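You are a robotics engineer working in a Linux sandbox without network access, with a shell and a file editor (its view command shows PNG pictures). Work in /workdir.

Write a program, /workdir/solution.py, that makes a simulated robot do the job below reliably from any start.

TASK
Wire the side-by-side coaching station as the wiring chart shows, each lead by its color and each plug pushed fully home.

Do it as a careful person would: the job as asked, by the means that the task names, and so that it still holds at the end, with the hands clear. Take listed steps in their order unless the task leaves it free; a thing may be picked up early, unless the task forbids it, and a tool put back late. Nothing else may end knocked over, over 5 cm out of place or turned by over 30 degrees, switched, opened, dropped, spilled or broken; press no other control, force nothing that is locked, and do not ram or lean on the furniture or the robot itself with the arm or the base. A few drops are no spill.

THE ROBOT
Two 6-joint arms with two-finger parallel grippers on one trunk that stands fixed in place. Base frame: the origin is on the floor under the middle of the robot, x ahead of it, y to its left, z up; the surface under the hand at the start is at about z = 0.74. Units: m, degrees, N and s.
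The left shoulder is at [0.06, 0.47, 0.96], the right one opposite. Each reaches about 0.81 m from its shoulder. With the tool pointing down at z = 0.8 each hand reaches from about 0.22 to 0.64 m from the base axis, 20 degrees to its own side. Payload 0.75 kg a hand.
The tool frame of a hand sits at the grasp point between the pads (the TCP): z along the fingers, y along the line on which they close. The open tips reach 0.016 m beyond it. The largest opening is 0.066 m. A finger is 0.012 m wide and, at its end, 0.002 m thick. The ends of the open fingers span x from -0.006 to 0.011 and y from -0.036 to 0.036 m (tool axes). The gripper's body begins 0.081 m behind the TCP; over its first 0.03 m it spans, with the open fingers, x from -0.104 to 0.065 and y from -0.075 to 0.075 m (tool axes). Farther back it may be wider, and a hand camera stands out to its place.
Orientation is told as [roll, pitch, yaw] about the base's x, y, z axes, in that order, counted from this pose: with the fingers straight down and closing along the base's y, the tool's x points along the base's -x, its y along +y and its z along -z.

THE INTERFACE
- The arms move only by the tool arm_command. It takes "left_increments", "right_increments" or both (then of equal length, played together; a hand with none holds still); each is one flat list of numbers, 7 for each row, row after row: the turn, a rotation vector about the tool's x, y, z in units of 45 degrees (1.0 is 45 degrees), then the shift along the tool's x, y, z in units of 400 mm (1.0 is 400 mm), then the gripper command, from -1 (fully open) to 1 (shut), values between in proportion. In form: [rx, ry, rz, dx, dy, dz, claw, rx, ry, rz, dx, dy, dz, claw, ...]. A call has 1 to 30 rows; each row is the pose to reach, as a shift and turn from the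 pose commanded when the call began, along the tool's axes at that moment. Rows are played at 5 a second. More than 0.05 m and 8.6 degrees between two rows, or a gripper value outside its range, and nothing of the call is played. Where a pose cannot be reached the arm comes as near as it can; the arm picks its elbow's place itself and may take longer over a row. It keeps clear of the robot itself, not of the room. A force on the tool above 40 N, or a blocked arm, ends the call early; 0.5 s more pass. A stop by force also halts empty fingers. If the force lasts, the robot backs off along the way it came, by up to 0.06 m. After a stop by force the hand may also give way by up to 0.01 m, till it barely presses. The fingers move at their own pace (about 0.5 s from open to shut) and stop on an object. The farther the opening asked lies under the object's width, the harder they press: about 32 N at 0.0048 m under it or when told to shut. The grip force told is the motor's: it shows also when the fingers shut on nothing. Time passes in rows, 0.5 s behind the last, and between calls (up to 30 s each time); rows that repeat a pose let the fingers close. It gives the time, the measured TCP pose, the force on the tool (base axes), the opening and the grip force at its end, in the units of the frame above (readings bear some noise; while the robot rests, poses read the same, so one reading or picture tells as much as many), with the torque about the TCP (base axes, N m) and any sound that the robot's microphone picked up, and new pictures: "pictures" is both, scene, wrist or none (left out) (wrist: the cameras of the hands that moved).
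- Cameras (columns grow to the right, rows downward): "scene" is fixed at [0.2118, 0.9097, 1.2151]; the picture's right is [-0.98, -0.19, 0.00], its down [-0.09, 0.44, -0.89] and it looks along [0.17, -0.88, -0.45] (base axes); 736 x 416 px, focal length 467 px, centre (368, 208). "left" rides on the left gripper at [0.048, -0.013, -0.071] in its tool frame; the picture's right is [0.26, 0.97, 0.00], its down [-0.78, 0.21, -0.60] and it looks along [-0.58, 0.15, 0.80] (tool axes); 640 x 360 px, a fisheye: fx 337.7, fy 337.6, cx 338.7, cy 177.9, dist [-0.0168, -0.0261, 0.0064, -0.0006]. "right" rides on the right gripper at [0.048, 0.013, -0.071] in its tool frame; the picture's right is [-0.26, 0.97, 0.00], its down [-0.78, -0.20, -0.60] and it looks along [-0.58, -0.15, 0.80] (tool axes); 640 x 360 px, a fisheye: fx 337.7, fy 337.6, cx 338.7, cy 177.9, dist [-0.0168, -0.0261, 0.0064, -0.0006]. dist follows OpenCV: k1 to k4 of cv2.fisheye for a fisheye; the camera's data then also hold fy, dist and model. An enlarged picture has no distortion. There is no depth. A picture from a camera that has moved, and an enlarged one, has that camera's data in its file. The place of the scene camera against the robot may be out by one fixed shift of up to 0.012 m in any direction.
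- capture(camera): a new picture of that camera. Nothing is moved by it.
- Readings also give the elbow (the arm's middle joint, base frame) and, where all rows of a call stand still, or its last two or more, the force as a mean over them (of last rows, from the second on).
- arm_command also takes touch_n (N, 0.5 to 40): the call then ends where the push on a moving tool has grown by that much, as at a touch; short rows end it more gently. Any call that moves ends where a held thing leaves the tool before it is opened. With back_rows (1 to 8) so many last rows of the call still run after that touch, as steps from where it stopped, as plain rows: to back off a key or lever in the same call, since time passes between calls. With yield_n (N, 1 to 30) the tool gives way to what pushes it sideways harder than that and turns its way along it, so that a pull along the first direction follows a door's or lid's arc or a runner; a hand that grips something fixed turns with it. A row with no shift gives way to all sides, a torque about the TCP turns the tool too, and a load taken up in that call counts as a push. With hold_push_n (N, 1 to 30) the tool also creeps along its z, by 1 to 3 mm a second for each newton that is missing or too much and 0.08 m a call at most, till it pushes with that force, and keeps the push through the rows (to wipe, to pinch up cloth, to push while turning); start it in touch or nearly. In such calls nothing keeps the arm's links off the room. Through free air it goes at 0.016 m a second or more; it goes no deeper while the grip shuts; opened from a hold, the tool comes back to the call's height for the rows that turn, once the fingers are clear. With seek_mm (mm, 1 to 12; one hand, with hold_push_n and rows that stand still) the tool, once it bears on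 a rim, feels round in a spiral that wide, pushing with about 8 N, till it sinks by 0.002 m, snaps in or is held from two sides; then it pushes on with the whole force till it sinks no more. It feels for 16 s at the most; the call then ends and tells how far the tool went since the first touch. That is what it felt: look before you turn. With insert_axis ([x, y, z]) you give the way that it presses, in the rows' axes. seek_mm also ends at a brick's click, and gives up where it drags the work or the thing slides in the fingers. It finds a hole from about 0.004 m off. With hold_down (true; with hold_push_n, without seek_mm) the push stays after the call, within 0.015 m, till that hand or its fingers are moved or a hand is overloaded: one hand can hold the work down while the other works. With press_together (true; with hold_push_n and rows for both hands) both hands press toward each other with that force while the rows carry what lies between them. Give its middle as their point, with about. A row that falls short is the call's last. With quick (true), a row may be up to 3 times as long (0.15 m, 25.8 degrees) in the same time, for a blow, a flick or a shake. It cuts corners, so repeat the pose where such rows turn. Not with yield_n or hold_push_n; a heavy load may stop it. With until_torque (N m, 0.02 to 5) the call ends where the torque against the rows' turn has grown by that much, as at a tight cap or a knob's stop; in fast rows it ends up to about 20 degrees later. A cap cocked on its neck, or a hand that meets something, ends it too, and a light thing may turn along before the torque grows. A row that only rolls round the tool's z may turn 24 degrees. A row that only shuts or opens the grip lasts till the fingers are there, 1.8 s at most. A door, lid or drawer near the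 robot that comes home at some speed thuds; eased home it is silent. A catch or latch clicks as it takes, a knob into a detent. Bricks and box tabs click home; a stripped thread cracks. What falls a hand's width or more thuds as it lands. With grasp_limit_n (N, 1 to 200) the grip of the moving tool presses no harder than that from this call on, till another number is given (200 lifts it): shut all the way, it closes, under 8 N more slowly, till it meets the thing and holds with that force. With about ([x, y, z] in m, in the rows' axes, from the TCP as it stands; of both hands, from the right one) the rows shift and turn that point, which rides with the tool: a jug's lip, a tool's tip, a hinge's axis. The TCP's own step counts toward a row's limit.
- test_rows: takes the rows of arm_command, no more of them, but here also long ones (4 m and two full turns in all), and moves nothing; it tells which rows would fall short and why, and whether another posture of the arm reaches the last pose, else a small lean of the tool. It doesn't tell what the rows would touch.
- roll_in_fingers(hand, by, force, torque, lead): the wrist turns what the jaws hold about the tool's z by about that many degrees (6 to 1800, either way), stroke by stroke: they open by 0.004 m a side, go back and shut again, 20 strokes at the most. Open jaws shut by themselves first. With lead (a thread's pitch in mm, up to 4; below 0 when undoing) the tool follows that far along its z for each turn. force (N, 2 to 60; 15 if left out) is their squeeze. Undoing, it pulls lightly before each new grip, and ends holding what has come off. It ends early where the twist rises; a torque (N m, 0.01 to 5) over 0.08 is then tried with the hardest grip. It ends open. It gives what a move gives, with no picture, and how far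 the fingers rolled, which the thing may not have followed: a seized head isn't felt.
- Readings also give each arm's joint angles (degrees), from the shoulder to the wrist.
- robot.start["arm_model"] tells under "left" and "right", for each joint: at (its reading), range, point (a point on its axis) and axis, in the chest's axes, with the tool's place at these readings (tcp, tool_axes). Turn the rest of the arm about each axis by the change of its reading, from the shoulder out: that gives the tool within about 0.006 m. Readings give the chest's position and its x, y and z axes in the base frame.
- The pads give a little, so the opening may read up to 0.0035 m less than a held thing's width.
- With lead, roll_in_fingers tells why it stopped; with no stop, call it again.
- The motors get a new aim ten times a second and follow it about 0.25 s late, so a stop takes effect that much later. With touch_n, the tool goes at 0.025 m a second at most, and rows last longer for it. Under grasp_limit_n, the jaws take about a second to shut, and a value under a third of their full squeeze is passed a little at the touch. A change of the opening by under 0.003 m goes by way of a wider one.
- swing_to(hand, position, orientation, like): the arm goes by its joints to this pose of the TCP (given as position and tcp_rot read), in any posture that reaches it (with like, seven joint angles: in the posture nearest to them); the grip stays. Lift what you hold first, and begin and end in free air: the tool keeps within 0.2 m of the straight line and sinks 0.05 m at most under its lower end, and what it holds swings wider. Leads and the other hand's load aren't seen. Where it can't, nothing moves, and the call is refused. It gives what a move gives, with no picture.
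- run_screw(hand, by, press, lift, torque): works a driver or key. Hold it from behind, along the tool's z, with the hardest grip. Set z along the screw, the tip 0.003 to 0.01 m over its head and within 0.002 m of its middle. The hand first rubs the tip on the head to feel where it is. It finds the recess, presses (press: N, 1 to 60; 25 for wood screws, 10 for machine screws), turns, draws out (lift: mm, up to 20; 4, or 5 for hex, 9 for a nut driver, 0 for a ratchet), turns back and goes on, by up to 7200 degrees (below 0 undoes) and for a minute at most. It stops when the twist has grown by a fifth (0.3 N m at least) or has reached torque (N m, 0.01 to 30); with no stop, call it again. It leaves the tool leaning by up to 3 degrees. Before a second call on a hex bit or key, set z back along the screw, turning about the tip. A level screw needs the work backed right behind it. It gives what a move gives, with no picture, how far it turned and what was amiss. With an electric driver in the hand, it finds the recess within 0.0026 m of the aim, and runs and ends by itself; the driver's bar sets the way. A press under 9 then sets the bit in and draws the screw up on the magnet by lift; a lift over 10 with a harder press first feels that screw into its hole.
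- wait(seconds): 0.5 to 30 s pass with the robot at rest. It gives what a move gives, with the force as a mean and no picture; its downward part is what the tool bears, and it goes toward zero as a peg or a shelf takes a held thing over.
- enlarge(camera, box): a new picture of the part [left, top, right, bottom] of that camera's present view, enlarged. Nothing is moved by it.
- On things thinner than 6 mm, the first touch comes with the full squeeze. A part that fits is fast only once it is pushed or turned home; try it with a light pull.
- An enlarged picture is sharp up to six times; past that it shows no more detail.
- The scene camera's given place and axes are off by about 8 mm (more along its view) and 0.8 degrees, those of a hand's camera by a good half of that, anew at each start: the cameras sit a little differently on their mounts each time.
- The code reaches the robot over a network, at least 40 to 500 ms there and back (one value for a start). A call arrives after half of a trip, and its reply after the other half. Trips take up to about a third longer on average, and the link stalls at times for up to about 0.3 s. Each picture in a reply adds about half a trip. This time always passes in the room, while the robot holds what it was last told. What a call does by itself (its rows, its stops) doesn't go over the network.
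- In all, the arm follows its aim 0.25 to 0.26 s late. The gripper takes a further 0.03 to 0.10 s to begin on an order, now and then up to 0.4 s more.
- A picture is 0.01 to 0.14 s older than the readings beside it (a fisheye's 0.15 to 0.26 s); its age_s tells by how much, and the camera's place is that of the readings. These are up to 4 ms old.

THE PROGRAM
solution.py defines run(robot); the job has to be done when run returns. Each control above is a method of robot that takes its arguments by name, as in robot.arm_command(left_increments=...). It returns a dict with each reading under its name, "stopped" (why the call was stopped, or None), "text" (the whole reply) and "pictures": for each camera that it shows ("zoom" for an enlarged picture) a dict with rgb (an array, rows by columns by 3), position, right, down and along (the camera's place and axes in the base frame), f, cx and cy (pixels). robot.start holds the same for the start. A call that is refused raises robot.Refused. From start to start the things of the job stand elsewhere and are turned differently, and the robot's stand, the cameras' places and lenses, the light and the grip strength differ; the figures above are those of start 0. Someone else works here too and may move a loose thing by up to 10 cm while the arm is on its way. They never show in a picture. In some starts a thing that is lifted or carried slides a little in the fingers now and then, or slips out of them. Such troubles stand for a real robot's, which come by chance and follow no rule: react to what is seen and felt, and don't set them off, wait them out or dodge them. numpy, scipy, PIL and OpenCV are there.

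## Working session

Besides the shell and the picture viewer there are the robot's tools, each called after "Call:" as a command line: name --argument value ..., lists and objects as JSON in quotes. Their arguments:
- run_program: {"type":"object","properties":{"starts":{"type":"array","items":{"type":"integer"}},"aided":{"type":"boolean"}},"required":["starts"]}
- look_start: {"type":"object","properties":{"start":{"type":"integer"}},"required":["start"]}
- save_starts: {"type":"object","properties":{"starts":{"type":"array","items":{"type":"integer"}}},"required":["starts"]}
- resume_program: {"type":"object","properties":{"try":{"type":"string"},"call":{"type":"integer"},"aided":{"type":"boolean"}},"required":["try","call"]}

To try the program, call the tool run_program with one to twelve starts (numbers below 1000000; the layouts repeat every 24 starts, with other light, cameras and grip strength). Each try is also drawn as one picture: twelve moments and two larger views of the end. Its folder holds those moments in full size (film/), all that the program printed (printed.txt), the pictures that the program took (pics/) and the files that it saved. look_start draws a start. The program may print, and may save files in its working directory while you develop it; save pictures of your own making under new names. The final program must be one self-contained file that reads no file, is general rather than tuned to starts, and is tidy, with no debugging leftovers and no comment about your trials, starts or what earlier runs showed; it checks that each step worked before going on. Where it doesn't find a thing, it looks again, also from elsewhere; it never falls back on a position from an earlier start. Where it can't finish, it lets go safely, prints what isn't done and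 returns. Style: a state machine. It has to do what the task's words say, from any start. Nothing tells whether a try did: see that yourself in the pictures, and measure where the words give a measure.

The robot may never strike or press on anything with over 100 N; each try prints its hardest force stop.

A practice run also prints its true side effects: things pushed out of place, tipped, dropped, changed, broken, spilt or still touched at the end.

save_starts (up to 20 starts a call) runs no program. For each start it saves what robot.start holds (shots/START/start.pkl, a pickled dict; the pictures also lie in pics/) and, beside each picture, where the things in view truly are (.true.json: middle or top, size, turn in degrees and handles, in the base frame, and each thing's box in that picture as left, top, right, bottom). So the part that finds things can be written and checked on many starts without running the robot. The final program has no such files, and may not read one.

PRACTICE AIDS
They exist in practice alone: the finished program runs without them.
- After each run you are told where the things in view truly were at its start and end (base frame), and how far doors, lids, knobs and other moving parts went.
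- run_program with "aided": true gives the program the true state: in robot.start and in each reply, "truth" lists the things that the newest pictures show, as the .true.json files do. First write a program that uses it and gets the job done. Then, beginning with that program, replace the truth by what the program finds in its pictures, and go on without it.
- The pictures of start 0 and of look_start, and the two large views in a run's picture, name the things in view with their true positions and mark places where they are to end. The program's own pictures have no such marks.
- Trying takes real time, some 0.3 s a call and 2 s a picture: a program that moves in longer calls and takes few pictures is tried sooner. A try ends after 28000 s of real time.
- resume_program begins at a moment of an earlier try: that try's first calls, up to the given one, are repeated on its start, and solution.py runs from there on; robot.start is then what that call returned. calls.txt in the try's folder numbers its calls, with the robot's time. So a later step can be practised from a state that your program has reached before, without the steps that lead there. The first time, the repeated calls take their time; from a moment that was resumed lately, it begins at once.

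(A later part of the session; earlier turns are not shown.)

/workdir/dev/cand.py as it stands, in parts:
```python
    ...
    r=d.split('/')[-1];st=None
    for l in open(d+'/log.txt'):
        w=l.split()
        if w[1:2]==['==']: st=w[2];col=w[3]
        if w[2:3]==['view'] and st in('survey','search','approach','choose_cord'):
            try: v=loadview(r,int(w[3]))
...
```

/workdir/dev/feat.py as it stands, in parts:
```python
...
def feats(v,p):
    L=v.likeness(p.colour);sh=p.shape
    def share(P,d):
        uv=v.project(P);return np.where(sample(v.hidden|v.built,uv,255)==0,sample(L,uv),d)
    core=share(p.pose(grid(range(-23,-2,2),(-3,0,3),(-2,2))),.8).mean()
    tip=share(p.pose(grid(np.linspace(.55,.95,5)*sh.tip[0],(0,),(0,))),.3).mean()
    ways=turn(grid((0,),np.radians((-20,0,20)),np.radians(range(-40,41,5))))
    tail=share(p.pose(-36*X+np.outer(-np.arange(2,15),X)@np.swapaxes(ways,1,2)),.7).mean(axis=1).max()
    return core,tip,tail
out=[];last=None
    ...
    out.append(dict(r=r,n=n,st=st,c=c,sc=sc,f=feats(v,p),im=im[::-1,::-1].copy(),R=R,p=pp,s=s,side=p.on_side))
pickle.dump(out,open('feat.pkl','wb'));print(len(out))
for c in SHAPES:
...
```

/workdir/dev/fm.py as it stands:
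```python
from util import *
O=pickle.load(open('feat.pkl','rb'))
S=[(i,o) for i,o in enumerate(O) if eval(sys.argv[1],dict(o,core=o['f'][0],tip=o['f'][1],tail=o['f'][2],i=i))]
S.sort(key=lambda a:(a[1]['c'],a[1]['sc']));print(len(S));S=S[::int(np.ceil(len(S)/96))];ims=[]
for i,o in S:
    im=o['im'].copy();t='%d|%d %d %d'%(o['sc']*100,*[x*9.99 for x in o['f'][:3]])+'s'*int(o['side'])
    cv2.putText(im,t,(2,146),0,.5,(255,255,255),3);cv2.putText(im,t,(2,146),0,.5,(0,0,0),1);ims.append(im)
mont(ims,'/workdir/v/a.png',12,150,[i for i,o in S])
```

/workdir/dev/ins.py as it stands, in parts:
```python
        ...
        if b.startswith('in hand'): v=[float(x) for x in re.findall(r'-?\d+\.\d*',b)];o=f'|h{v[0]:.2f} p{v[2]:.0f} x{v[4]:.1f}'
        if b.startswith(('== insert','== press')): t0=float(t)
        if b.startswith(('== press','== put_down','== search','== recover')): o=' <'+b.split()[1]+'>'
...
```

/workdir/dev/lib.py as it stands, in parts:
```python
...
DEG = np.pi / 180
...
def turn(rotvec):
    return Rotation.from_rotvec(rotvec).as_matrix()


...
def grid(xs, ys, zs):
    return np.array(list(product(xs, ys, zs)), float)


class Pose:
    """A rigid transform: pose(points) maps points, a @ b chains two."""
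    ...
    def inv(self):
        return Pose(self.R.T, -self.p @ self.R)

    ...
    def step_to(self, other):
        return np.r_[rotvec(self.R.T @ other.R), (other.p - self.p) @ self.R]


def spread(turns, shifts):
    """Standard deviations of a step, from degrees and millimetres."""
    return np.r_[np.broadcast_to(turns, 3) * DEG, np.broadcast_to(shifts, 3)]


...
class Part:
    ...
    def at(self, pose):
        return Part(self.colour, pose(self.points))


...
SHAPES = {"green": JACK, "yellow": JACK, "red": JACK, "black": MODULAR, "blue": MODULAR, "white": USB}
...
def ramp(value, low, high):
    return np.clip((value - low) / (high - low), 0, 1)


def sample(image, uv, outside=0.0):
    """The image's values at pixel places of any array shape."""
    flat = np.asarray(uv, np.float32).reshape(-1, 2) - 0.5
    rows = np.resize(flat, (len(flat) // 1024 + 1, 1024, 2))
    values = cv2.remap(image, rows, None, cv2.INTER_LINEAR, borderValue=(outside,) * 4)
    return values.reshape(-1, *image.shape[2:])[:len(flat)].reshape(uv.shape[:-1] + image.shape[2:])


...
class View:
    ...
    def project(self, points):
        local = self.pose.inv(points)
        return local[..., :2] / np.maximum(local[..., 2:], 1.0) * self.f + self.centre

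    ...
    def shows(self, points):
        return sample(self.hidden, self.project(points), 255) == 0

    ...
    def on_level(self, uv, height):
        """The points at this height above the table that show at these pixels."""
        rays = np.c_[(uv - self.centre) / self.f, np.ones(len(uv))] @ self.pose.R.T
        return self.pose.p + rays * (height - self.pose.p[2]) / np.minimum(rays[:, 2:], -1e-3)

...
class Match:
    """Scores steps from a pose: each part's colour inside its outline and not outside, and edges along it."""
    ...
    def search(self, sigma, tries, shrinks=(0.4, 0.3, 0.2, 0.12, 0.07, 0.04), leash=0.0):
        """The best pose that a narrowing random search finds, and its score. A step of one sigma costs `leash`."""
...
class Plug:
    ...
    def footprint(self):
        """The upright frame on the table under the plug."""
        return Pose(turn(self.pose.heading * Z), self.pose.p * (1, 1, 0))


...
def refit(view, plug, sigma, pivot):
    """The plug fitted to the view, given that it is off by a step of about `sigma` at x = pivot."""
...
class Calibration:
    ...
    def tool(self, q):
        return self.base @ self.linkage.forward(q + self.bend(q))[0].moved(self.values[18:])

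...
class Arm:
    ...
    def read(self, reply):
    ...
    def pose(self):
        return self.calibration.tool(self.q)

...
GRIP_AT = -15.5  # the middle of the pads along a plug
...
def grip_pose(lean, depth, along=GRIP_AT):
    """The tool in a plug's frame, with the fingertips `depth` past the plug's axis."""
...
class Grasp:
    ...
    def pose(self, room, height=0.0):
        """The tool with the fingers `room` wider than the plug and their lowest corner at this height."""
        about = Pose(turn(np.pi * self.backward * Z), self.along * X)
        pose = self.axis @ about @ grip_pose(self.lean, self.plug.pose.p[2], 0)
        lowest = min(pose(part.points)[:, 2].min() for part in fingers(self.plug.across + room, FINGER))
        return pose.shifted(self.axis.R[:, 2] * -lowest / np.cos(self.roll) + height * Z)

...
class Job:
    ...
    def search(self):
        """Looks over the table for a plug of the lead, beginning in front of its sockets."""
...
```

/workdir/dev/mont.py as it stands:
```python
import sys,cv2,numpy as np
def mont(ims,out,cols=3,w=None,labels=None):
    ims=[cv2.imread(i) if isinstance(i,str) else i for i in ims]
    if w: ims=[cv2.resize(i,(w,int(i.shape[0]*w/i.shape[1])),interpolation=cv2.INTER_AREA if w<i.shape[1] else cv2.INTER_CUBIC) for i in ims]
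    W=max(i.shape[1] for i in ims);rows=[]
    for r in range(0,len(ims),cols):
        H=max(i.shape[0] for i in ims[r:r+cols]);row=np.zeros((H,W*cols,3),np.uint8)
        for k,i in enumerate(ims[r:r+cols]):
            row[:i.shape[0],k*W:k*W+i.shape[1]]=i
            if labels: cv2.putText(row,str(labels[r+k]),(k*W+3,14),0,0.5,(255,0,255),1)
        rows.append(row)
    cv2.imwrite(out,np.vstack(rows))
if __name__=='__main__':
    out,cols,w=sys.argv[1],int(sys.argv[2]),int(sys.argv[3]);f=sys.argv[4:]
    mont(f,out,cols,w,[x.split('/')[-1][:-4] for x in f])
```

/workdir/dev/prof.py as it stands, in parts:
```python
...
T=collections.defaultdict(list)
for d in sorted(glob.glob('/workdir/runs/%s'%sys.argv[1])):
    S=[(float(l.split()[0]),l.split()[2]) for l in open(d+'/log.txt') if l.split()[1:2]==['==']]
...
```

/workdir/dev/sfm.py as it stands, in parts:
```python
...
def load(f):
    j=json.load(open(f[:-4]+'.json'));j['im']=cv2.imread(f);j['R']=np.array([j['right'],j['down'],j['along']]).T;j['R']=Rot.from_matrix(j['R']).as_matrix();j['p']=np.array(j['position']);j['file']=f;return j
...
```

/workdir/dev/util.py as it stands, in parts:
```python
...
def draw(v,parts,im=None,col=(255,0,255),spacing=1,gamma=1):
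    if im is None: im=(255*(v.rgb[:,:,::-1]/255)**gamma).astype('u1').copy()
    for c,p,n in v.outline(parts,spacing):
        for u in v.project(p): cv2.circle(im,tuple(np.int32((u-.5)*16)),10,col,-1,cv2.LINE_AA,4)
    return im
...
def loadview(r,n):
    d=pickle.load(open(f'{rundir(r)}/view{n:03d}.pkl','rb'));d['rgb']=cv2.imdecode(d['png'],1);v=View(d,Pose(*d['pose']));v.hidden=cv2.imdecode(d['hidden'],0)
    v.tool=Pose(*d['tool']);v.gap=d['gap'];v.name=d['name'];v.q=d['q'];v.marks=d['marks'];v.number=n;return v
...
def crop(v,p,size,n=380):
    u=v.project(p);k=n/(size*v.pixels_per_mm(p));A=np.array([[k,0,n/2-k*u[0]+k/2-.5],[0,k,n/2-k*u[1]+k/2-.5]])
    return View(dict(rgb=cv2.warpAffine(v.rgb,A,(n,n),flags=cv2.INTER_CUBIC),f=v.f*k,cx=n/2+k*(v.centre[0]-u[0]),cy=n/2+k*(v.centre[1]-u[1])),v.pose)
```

View /workdir/v/a.png

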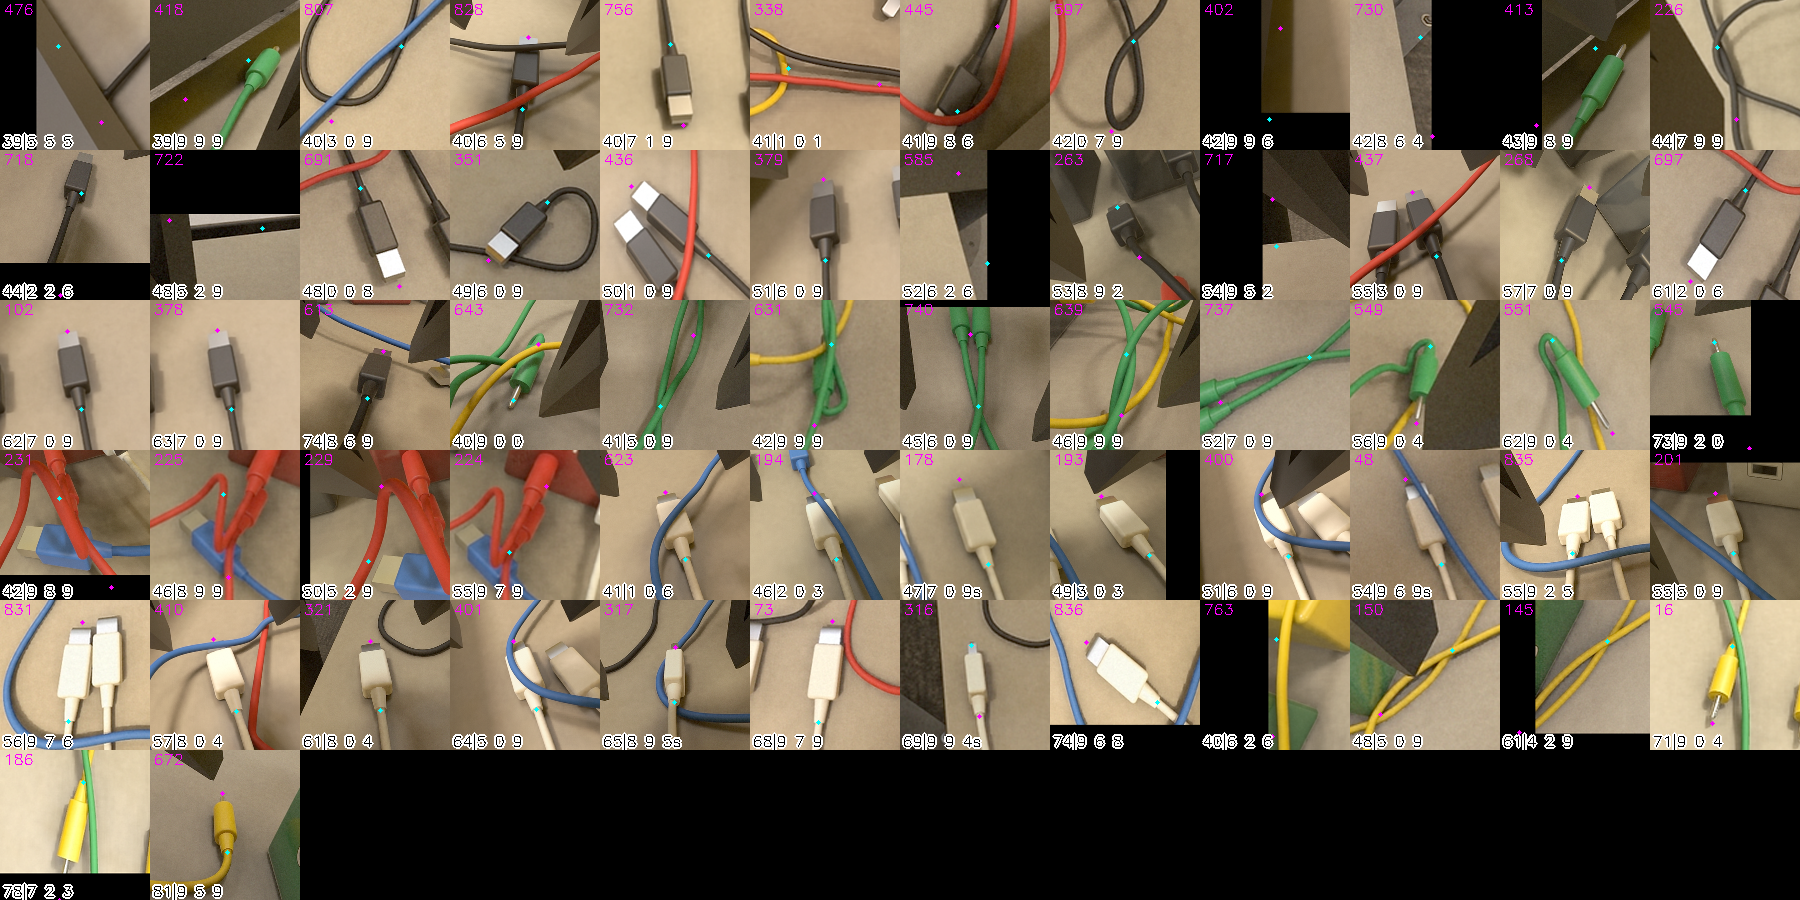

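```bash
cd /workdir/dev && python - <<'E'
s=open('feat.py').read()
s=s.replace("    return core,tip,tail","""    r,g,b=np.log(sample(v.even,v.project(p.pose(grid(range(-23,-2,2),(-3,0,3),(-2,2)))))+.05).T
    bare=ramp(np.hypot(b-r,g-r),.2,.1).mean()
    whole=v.shows(p.pose(grid((-42,-20,sh.tip[0]*.7),(0,),(0,)))).all()
    return bare,tip,tail,core,whole""")
open('feat.py','w').write(s)
s=open('fm.py').read()
s=s.replace("core=o['f'][0]","bare=o['f'][0],core=o['f'][3],whole=o['f'][4],z=Zs(o)").replace("O=pickle","""def Zs(o):
    bare,tip,tail,core,whole=o['f'];dull=o['c'] in('white','black')
    return o['sc']-.4*bare-(.08 if o['c']=='white' else .25)*tip-.2*(1-tail)-(.05 if dull else .3)*(1-core)
O=pickle""").replace("a[1]['sc']","Zs(a[1])").replace("t='%d|%d %d %d'%(o['sc']*100,*[x*9.99 for x in o['f'][:3]])","t='%d %d|%d%d%d%d'%(Zs(o)*100,o['sc']*100,*[x*9.99 for x in o['f'][:4]])")
open('fm.py','w').write(s)
E
python feat.py >/dev/null && python fm.py 'whole and .24<z<.42'
```

```text
90
```

View /workdir/v/a.png

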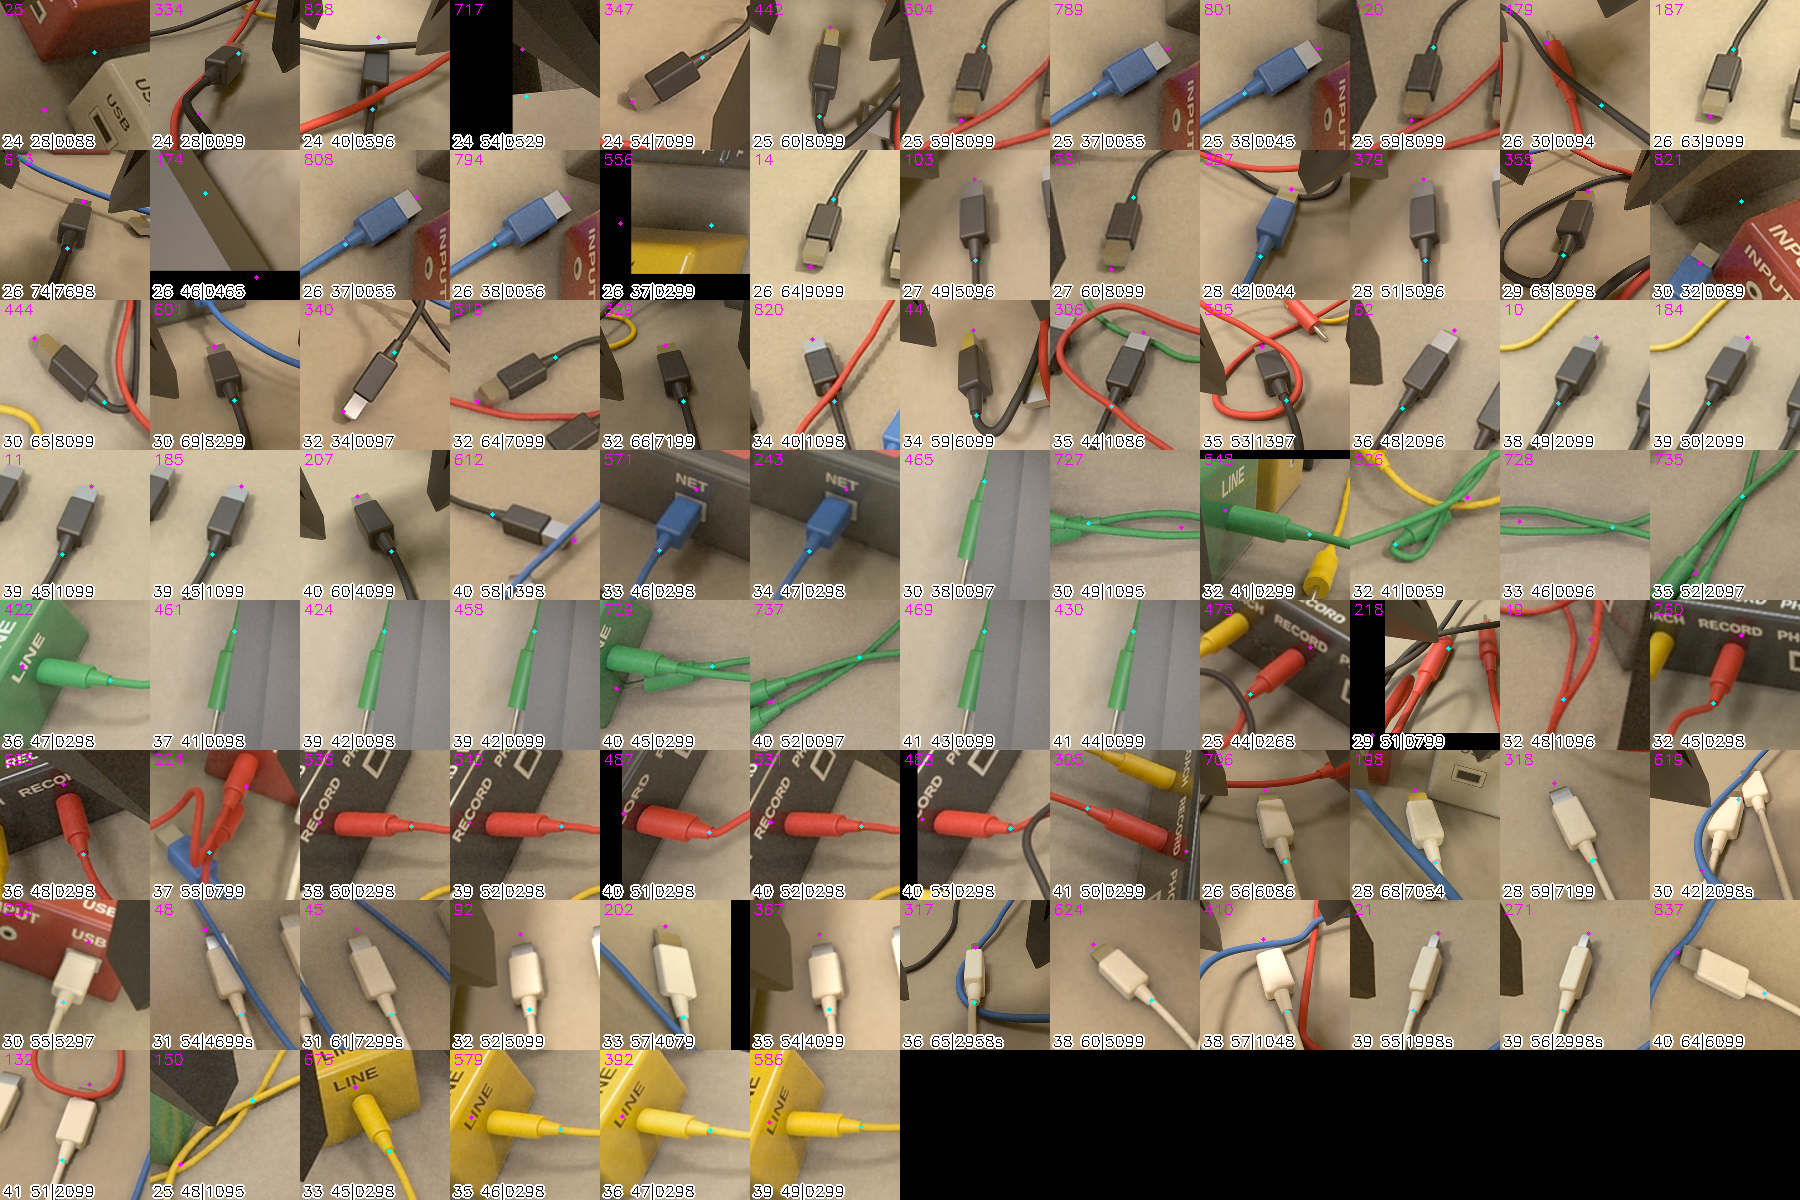

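```bash
cd /workdir/dev && python - <<'E'
s=open('fm.py').read()
s=s.replace("o['sc']-.4*bare-(.08 if o['c']=='white' else .25)*tip-.2*(1-tail)-(.05 if dull else .3)*(1-core)","o['sc']-(.08 if o['c']=='white' else .25)*tip-.2*(1-tail)-(.1*(1-core)-.08 if dull else .4*(1-core))")
open('fm.py','w').write(s)
E
python fm.py 'whole and .36<z<.52 and p[0]<0'
```

```text
71
```

View /workdir/v/a.png

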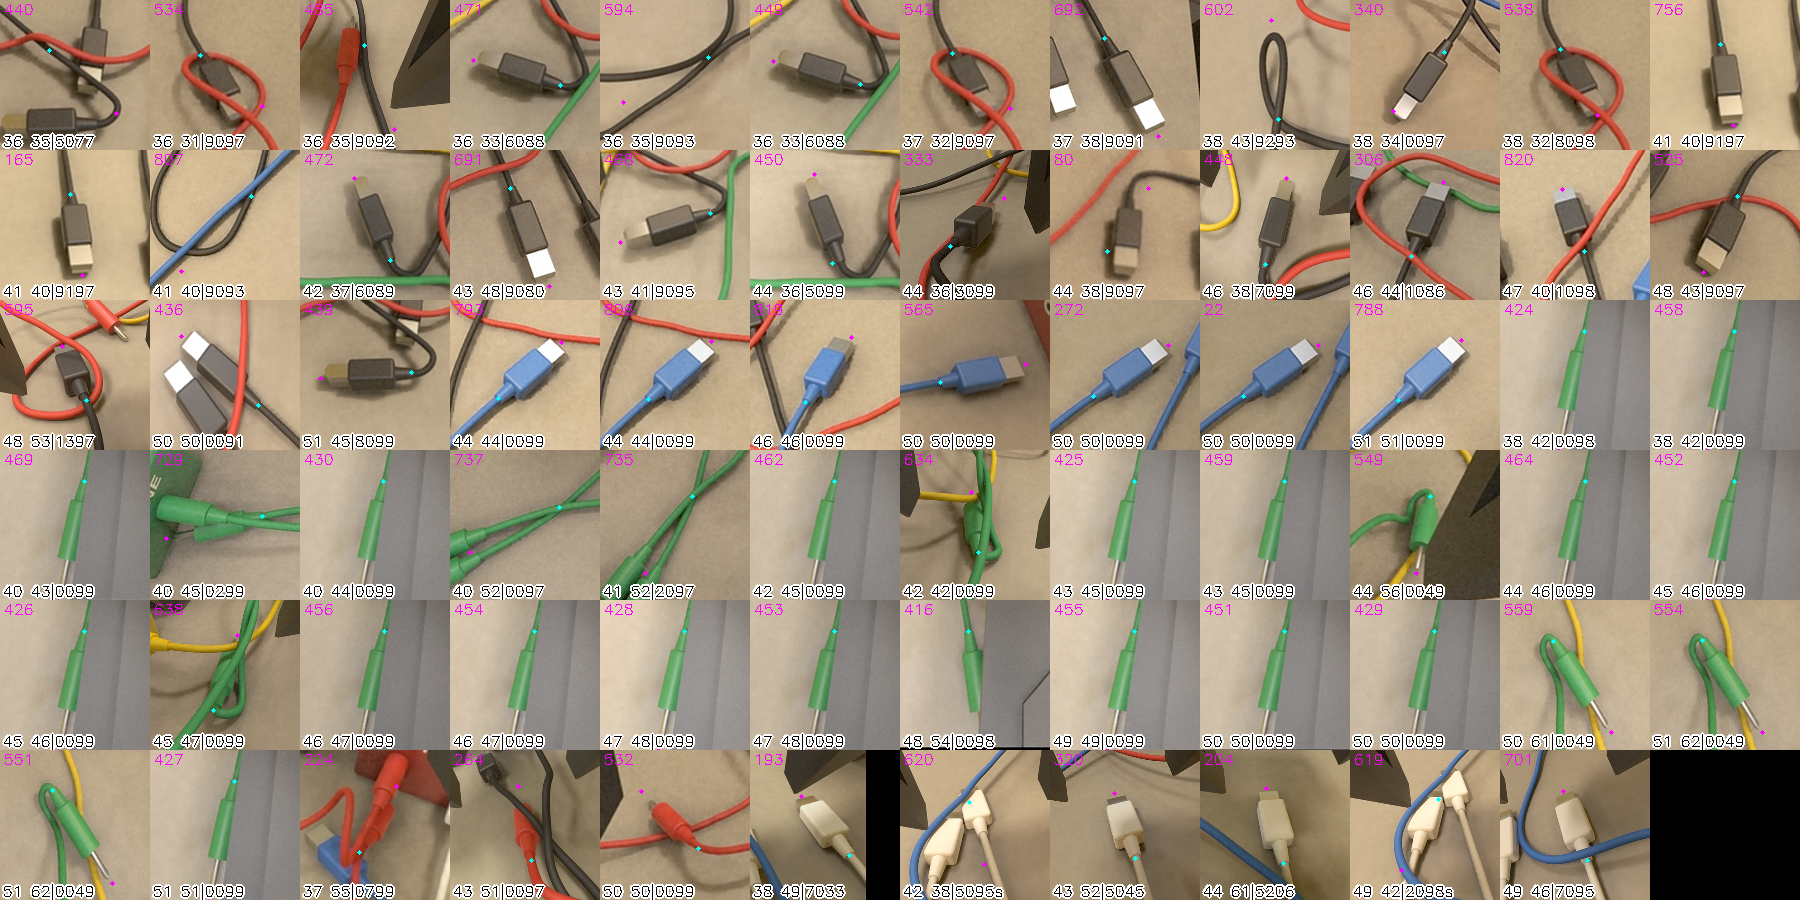

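```bash
cd /workdir/dev && cat > ih.py <<'E'
from util import *
out=[]
for d in sorted(glob.glob('/workdir/runs/%s'%sys.argv[1])):
    r=d.split('/')[-1];st=None;L=open(d+'/log.txt').readlines()
    for i,l in enumerate(L):
        w=l.split()
        if w[1:2]==['==']: st=w[2];col=w[3]
        if w[1:2]==['grasp']: lean=float(w[w.index('lean')+1])
        if w[2:3]==['view'] and st=='align':
            try: v=loadview(r,int(w[3]))
            except Exception: continue
            rest=''.join(L[i:i+40]).split('== insert')[-1 if '== insert' not in ''.join(L[i:i+40]) else 1].split('==')[0];ok='heard: snap' in rest
            out.append((r,int(w[3]),col,lean,ok))
pickle.dump(out,open('ih.pkl','wb'));print(len(out),sum(o[4] for o in out))
E
python ih.py '012*'; cat > ih2.py <<'E'
from util import *
ims=[];Ls=[]
for r,n,c,lean,ok in pickle.load(open('ih.pkl','rb')):
    v=loadview(r,n);nom=v.tool@grip_pose(lean*DEG,SHAPES[c].height/2-1).inv;old=Pose(*v.marks[0][1:]);A=Pose(p=GRIP_AT*X);t0=time.time()
    F=[refit(v,Plug(c,nom@A@Pose(turn(p*DEG*Y))@A.inv),spread((.1,6,1.5),(4,.6,2)),GRIP_AT) for p in (0,-16,16,32,48)]
    k=int(np.argmax([f.score-.03*(i>0) for i,f in enumerate(F)]));b=F[k]
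    d=(old@A).step_to(b.pose@A)/spread(1,1);tipd=old.inv(b.pose(13*X))-13*X
    if not ok or abs(d[1])>3 or abs(tipd[2])>.8:
        print(r[9:],n,c,ok,np.array([f.score for f in F]),'vs nominal',((nom@A).step_to(b.pose@A)/spread(1,1))[[1,3,5]].round(1),'vs old',d[[1,3,5]].round(1),tipd[2].round(1),round(time.time()-t0,1))
        w=crop(v,old(-10*X),75,300);im=draw(w,[q.at(old) for q in b.parts],gamma=.7,spacing=2.5,col=(255,255,0));draw(w,[q.at(b.pose) for q in b.parts],im,spacing=1.5);ims.append(im[::-1,::-1].copy());Ls.append(f'{r[9:]}/{n} {ok}')
mont(ims,'/workdir/v/a.png',6,300,Ls)
E
python ih2.py
```

```text
83 61
0 29 black True [0.5  0.48 0.44 0.56 0.54] vs nominal [29.5  1.9  2.7] vs old [29.9  5.   4. ] -10.2 0.3
0 37 red False [0.57 0.35 0.57 0.18 0.16] vs nominal [ 5.9 -1.8 -4.2] vs old [ 6.6  0.9 -3.5] -6.8 0.3
0 39 red False [0.27 0.16 0.28 0.39 0.2 ] vs nominal [28.7 -7.9 -2. ] vs old [24.5 -8.1 -1.7] -13.5 0.3
0 75 red True [0.43 0.32 0.39 0.24 0.18] vs nominal [11.4 -8.5 -2.6] vs old [ 3.7 -2.1  1.8] -0.0 0.3
0 82 black True [0.4  0.33 0.26 0.49 0.47] vs nominal [31.5  0.1 -1.7] vs old [31.   2.8  5.1] -9.6 0.3
15 24 yellow True [0.63 0.52 0.34 0.16 0.21] vs nominal [-3.1  3.   0.7] vs old [-1.2 -2.9  2.9] 3.4 0.3
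15 26 red True [0.68 0.69 0.35 0.06 0.1 ] vs nominal [-1.3 -4.4 -1.3] vs old [-0.  -0.9  1.2] 1.2 0.3
15 36 green False [0.74 0.63 0.43 0.14 0.06] vs nominal [-1.5 -1.2  0.5] vs old [-0.2 -0.1  0.2] 0.2 0.3
21 33 blue True [0.59 0.48 0.49 0.39 0.43] vs nominal [0.4 0.2 1.3] vs old [ 2.  -1.3  1.9] 0.9 0.3
21 36 white False [0.44 0.39 0.39 0.25 0.13] vs nominal [ 1.4 -6.4 -3.5] vs old [ 3.7 -3.1  4.3] 2.5 0.3
21 69 black False [0.34 0.25 0.41 0.2  0.31] vs nominal [ 3.6  6.6 -1.9] vs old [8.1 8.3 2.5] -1.5 0.3
21 71 black False [0.28 0.24 0.41 0.33 0.47] vs nominal [50.   1.7  1.6] vs old [54.5  2.1  6.7] -16.5 0.4
21 73 black False [0.25 0.2  0.16 0.13 0.18] vs nominal [-7.5 -7.7 -1.6] vs old [-10.2   4.3   5.3] 10.4 0.4
22 19 red False [0.67 0.55 0.68 0.48 0.1 ] vs nominal [-2.1  0.1  0.3] vs old [ 0.  -0.   0.1] 0.1 0.4
22 34 green False [0.41 0.27 0.43 0.18 0.14] vs nominal [-0.1 -0.9  0.7] vs old [ 0.3 -0.4  0.4] 0.2 0.2
22 36 green False [0.3  0.28 0.41 0.2  0.13] vs nominal [5.5 0.6 4.4] vs old [19.   3.5  3.3] -6.0 0.2
22 38 green False [0.33 0.19 0.35 0.12 0.08] vs nominal [-6.   0.2  3.6] vs old [13.7  7.   1.8] -4.9 0.2
22 40 green False [0.28 0.2  0.32 0.06 0.17] vs nominal [10.1  1.1  2.1] vs old [14.3  3.5  1.8] -5.2 0.2
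22 108 green False [0.28 0.23 0.24 0.19 0.2 ] vs nominal [-0.8  2.6  1.9] vs old [-2.2  2.4  7.5] 8.6 0.2
22 110 green False [0.32 0.4  0.17 0.07 0.05] vs nominal [-16.5   1.2   0.4] vs old [-4.7 -2.6  4.9] 7.2 0.3
3 19 yellow False [0.65 0.51 0.65 0.53 0.11] vs nominal [ 0.3  0.4 -0.2] vs old [-0.7  0.2 -0.4] -0.0 0.3
3 41 red False [0.48 0.39 0.3  0.19 0.37] vs nominal [ 0.3 -2.8 -4.7] vs old [ 0.2 -0.4  0.2] 0.1 0.3
3 45 white False [0.43 0.35 0.35 0.3  0.35] vs nominal [ 0.2 -2.2 -2.7] vs old [ 0.9 -0.7  0.9] 0.5 0.3
3 65 green False [0.52 0.34 0.46 0.15 0.13] vs nominal [-0.3  0.7  0.5] vs old [ 0.2 -0.1  0.1] 0.0 0.3
3 78 green False [0.32 0.23 0.43 0.16 0.2 ] vs nominal [9.6 3.7 2.2] vs old [13.1  2.3  1.8] -4.7 0.3
4 23 red False [0.7  0.49 0.76 0.43 0.3 ] vs nominal [ 1.9 -0.2 -3.3] vs old [ 2.  -1.7  1.8] 0.8 0.3
4 32 green True [0.67 0.48 0.7  0.43 0.27] vs nominal [ 0.2 -0.9 -3.3] vs old [ 1.9 -1.6  1.8] 0.8 0.3
4 53 blue False [0.31 0.4  0.39 0.31 0.4 ] vs nominal [-16.3  -3.2  -1.8] vs old [-12.7  -2.    5.5] 11.8 0.3
4 55 blue False [0.21 0.2  0.26 0.3  0.24] vs nominal [ 29.8 -10.2  -0.6] vs old [35.1 -9.8  6.5] -9.9 0.3
```

View /workdir/v/a.png

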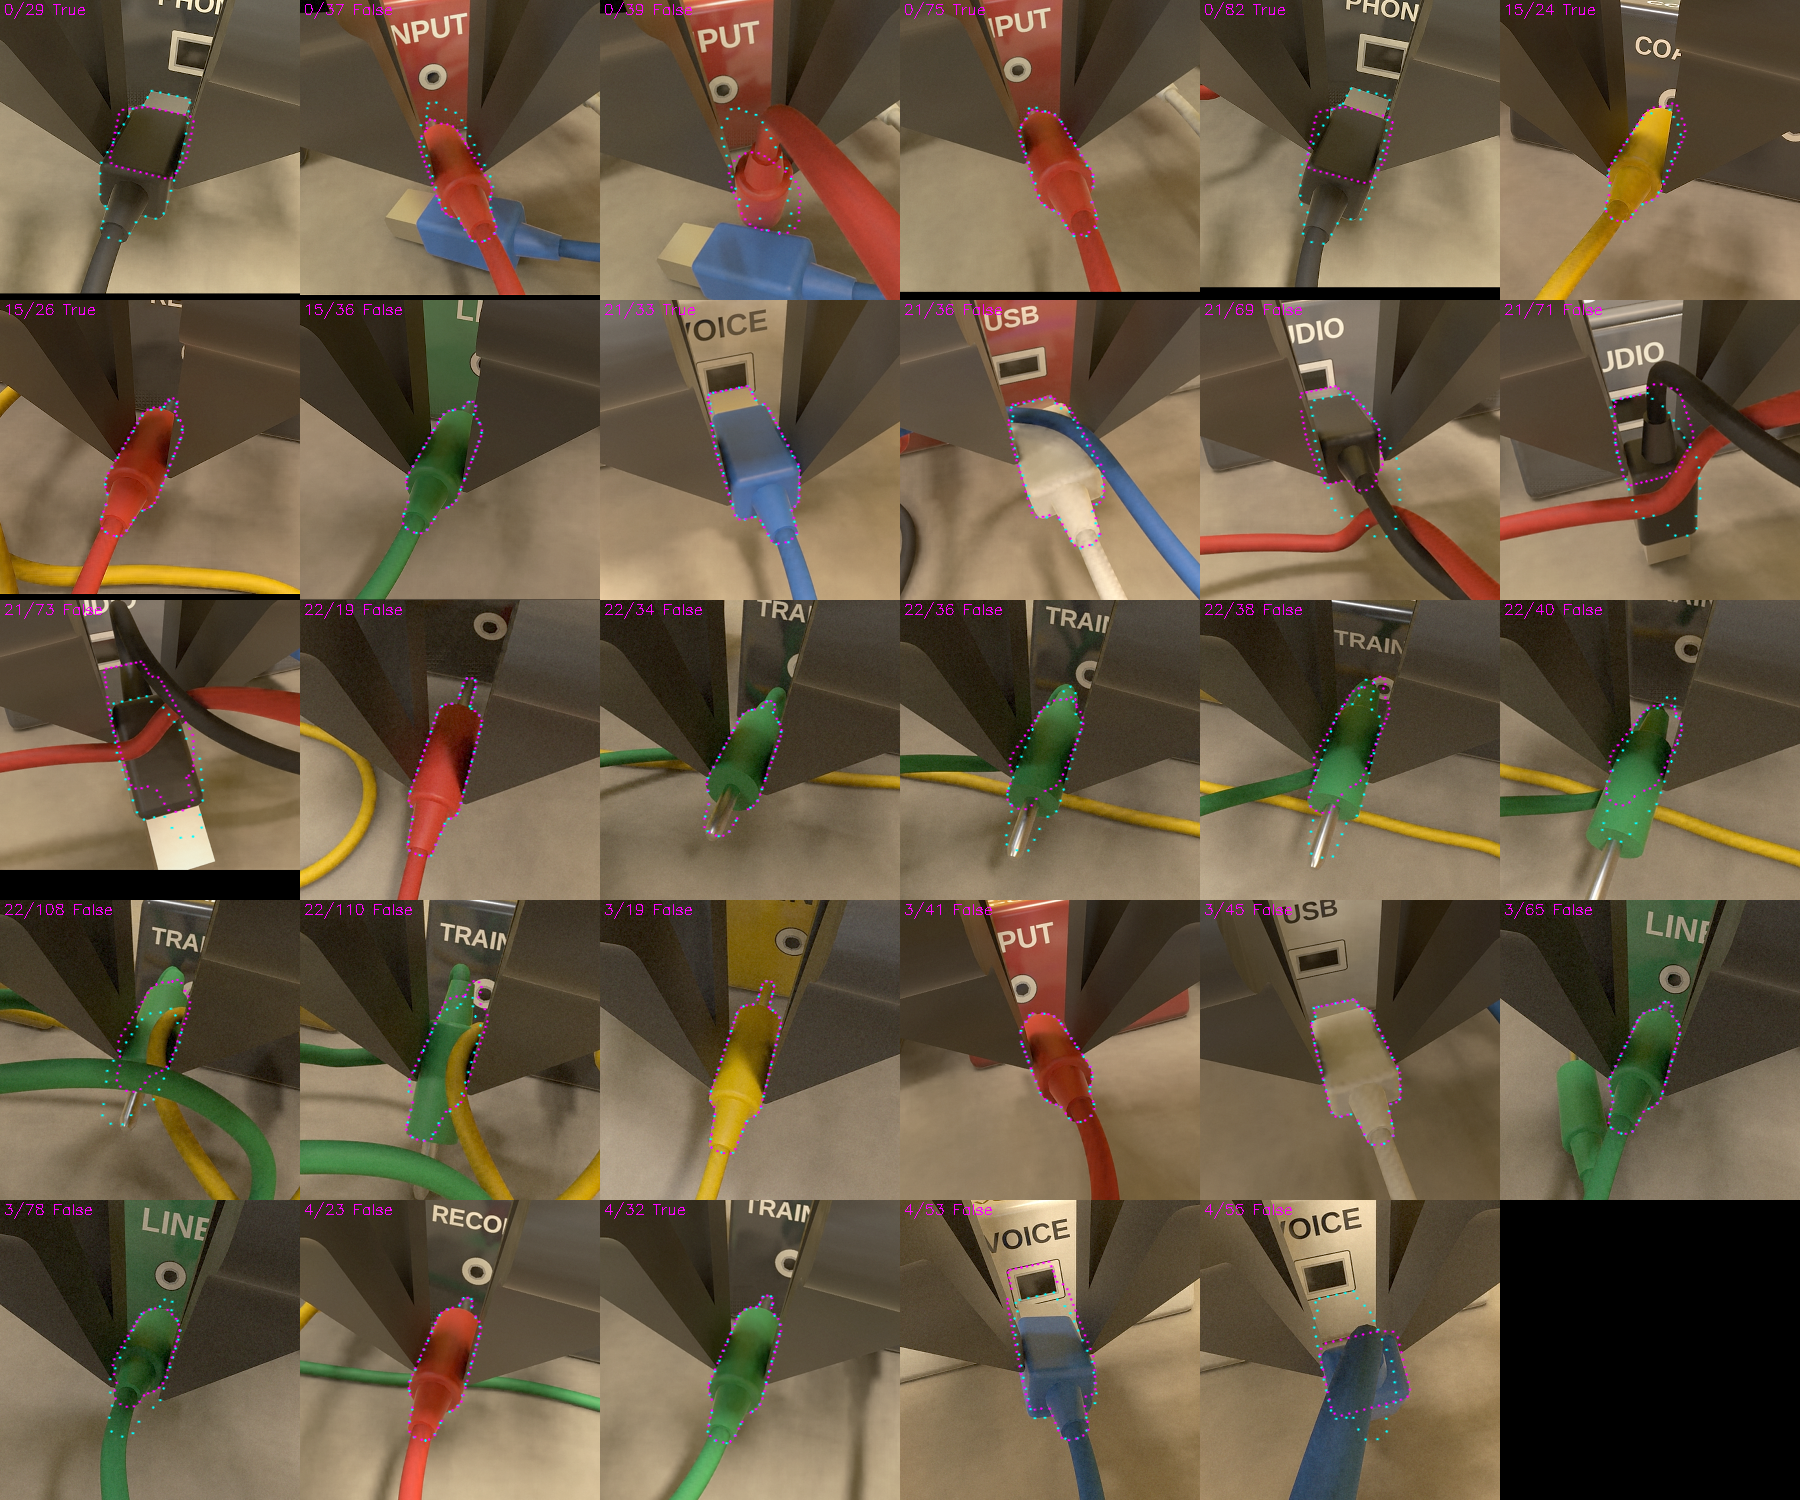

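```bash
cd /workdir/dev && cat > hv.py <<'E'
from util import *
O=[o for o in pickle.load(open('feat.pkl','rb')) if o['st']=='approach' and o['sc']>.33 and o['f'][4] and o['p'][0]<0]
ims=[];Ls=[];A=Pose(p=-13*X);allp=[]
def propped(v,p,pitch):
    R=turn(p.pose.heading*Z)@turn(pitch*Y)@p.footprint.R.T@p.pose.R
    h=-min((np.vstack([q.points for q in p.parts])+13*X)@R[2])
    m=v.on_level(v.project([p.middle]),h)[0]
    return replace(p,pose=Pose(R,m)@A.inv)
for o in O:
    v=loadview(o['r'],o['n']);p=Plug(o['c'],Pose(o['R'],o['p']))
    if np.linalg.norm(v.project(p.middle)-320)>200 or p.on_side: continue
    P=(0,12,24,36,48)
    F=[]
    for a in P:
        q=propped(v,p,a*DEG);parts=[x.at(A.inv) for x in q.parts];fr=Pose(p.footprint.R,q.middle);rel=fr.inv@q.pose
        pose,sc=Match(v,[x.at(rel) for x in q.parts],fr,(.8,2),2).search(spread((0,0,4),(2.5,1,0)),400)
        F.append(replace(q,pose=pose@rel,score=sc))
    S=np.array([f.score for f in F]);k=int(np.argmax(S-.002*np.array(P)));allp.append(k)
    if k:
        print(o['r'][9:],o['n'],o['c'],S)
        w=crop(v,p.middle,75,250);im=draw(w,[q.at(F[0].pose) for q in p.parts],gamma=.7,spacing=3,col=(255,255,0));draw(w,[q.at(F[k].pose) for q in p.parts],im,spacing=2);ims.append(im[::-1,::-1].copy());Ls.append(f"{o['r'][9:]}/{o['n']} {P[k]}")
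print(np.bincount(allp));mont(ims,'/workdir/v/a.png',7,250,Ls)
E
python hv.py
```

```text
0 72 red [0.57 0.71 0.86 0.64 0.47]
0 74 red [0.51 0.6  0.64 0.45 0.37]
15 58 black [0.37 0.42 0.31 0.19 0.1 ]
21 45 white [0.55 0.56 0.6  0.61 0.43]
22 77 black [0.53 0.56 0.58 0.52 0.41]
22 104 green [0.47 0.49 0.53 0.4  0.34]
22 106 green [0.42 0.47 0.52 0.51 0.46]
22 107 green [0.42 0.53 0.58 0.5  0.44]
22 107 green [0.42 0.47 0.52 0.52 0.4 ]
3 77 green [0.72 0.84 0.69 0.65 0.48]
4 59 black [0.4  0.43 0.38 0.38 0.32]
[130   4   7]
```

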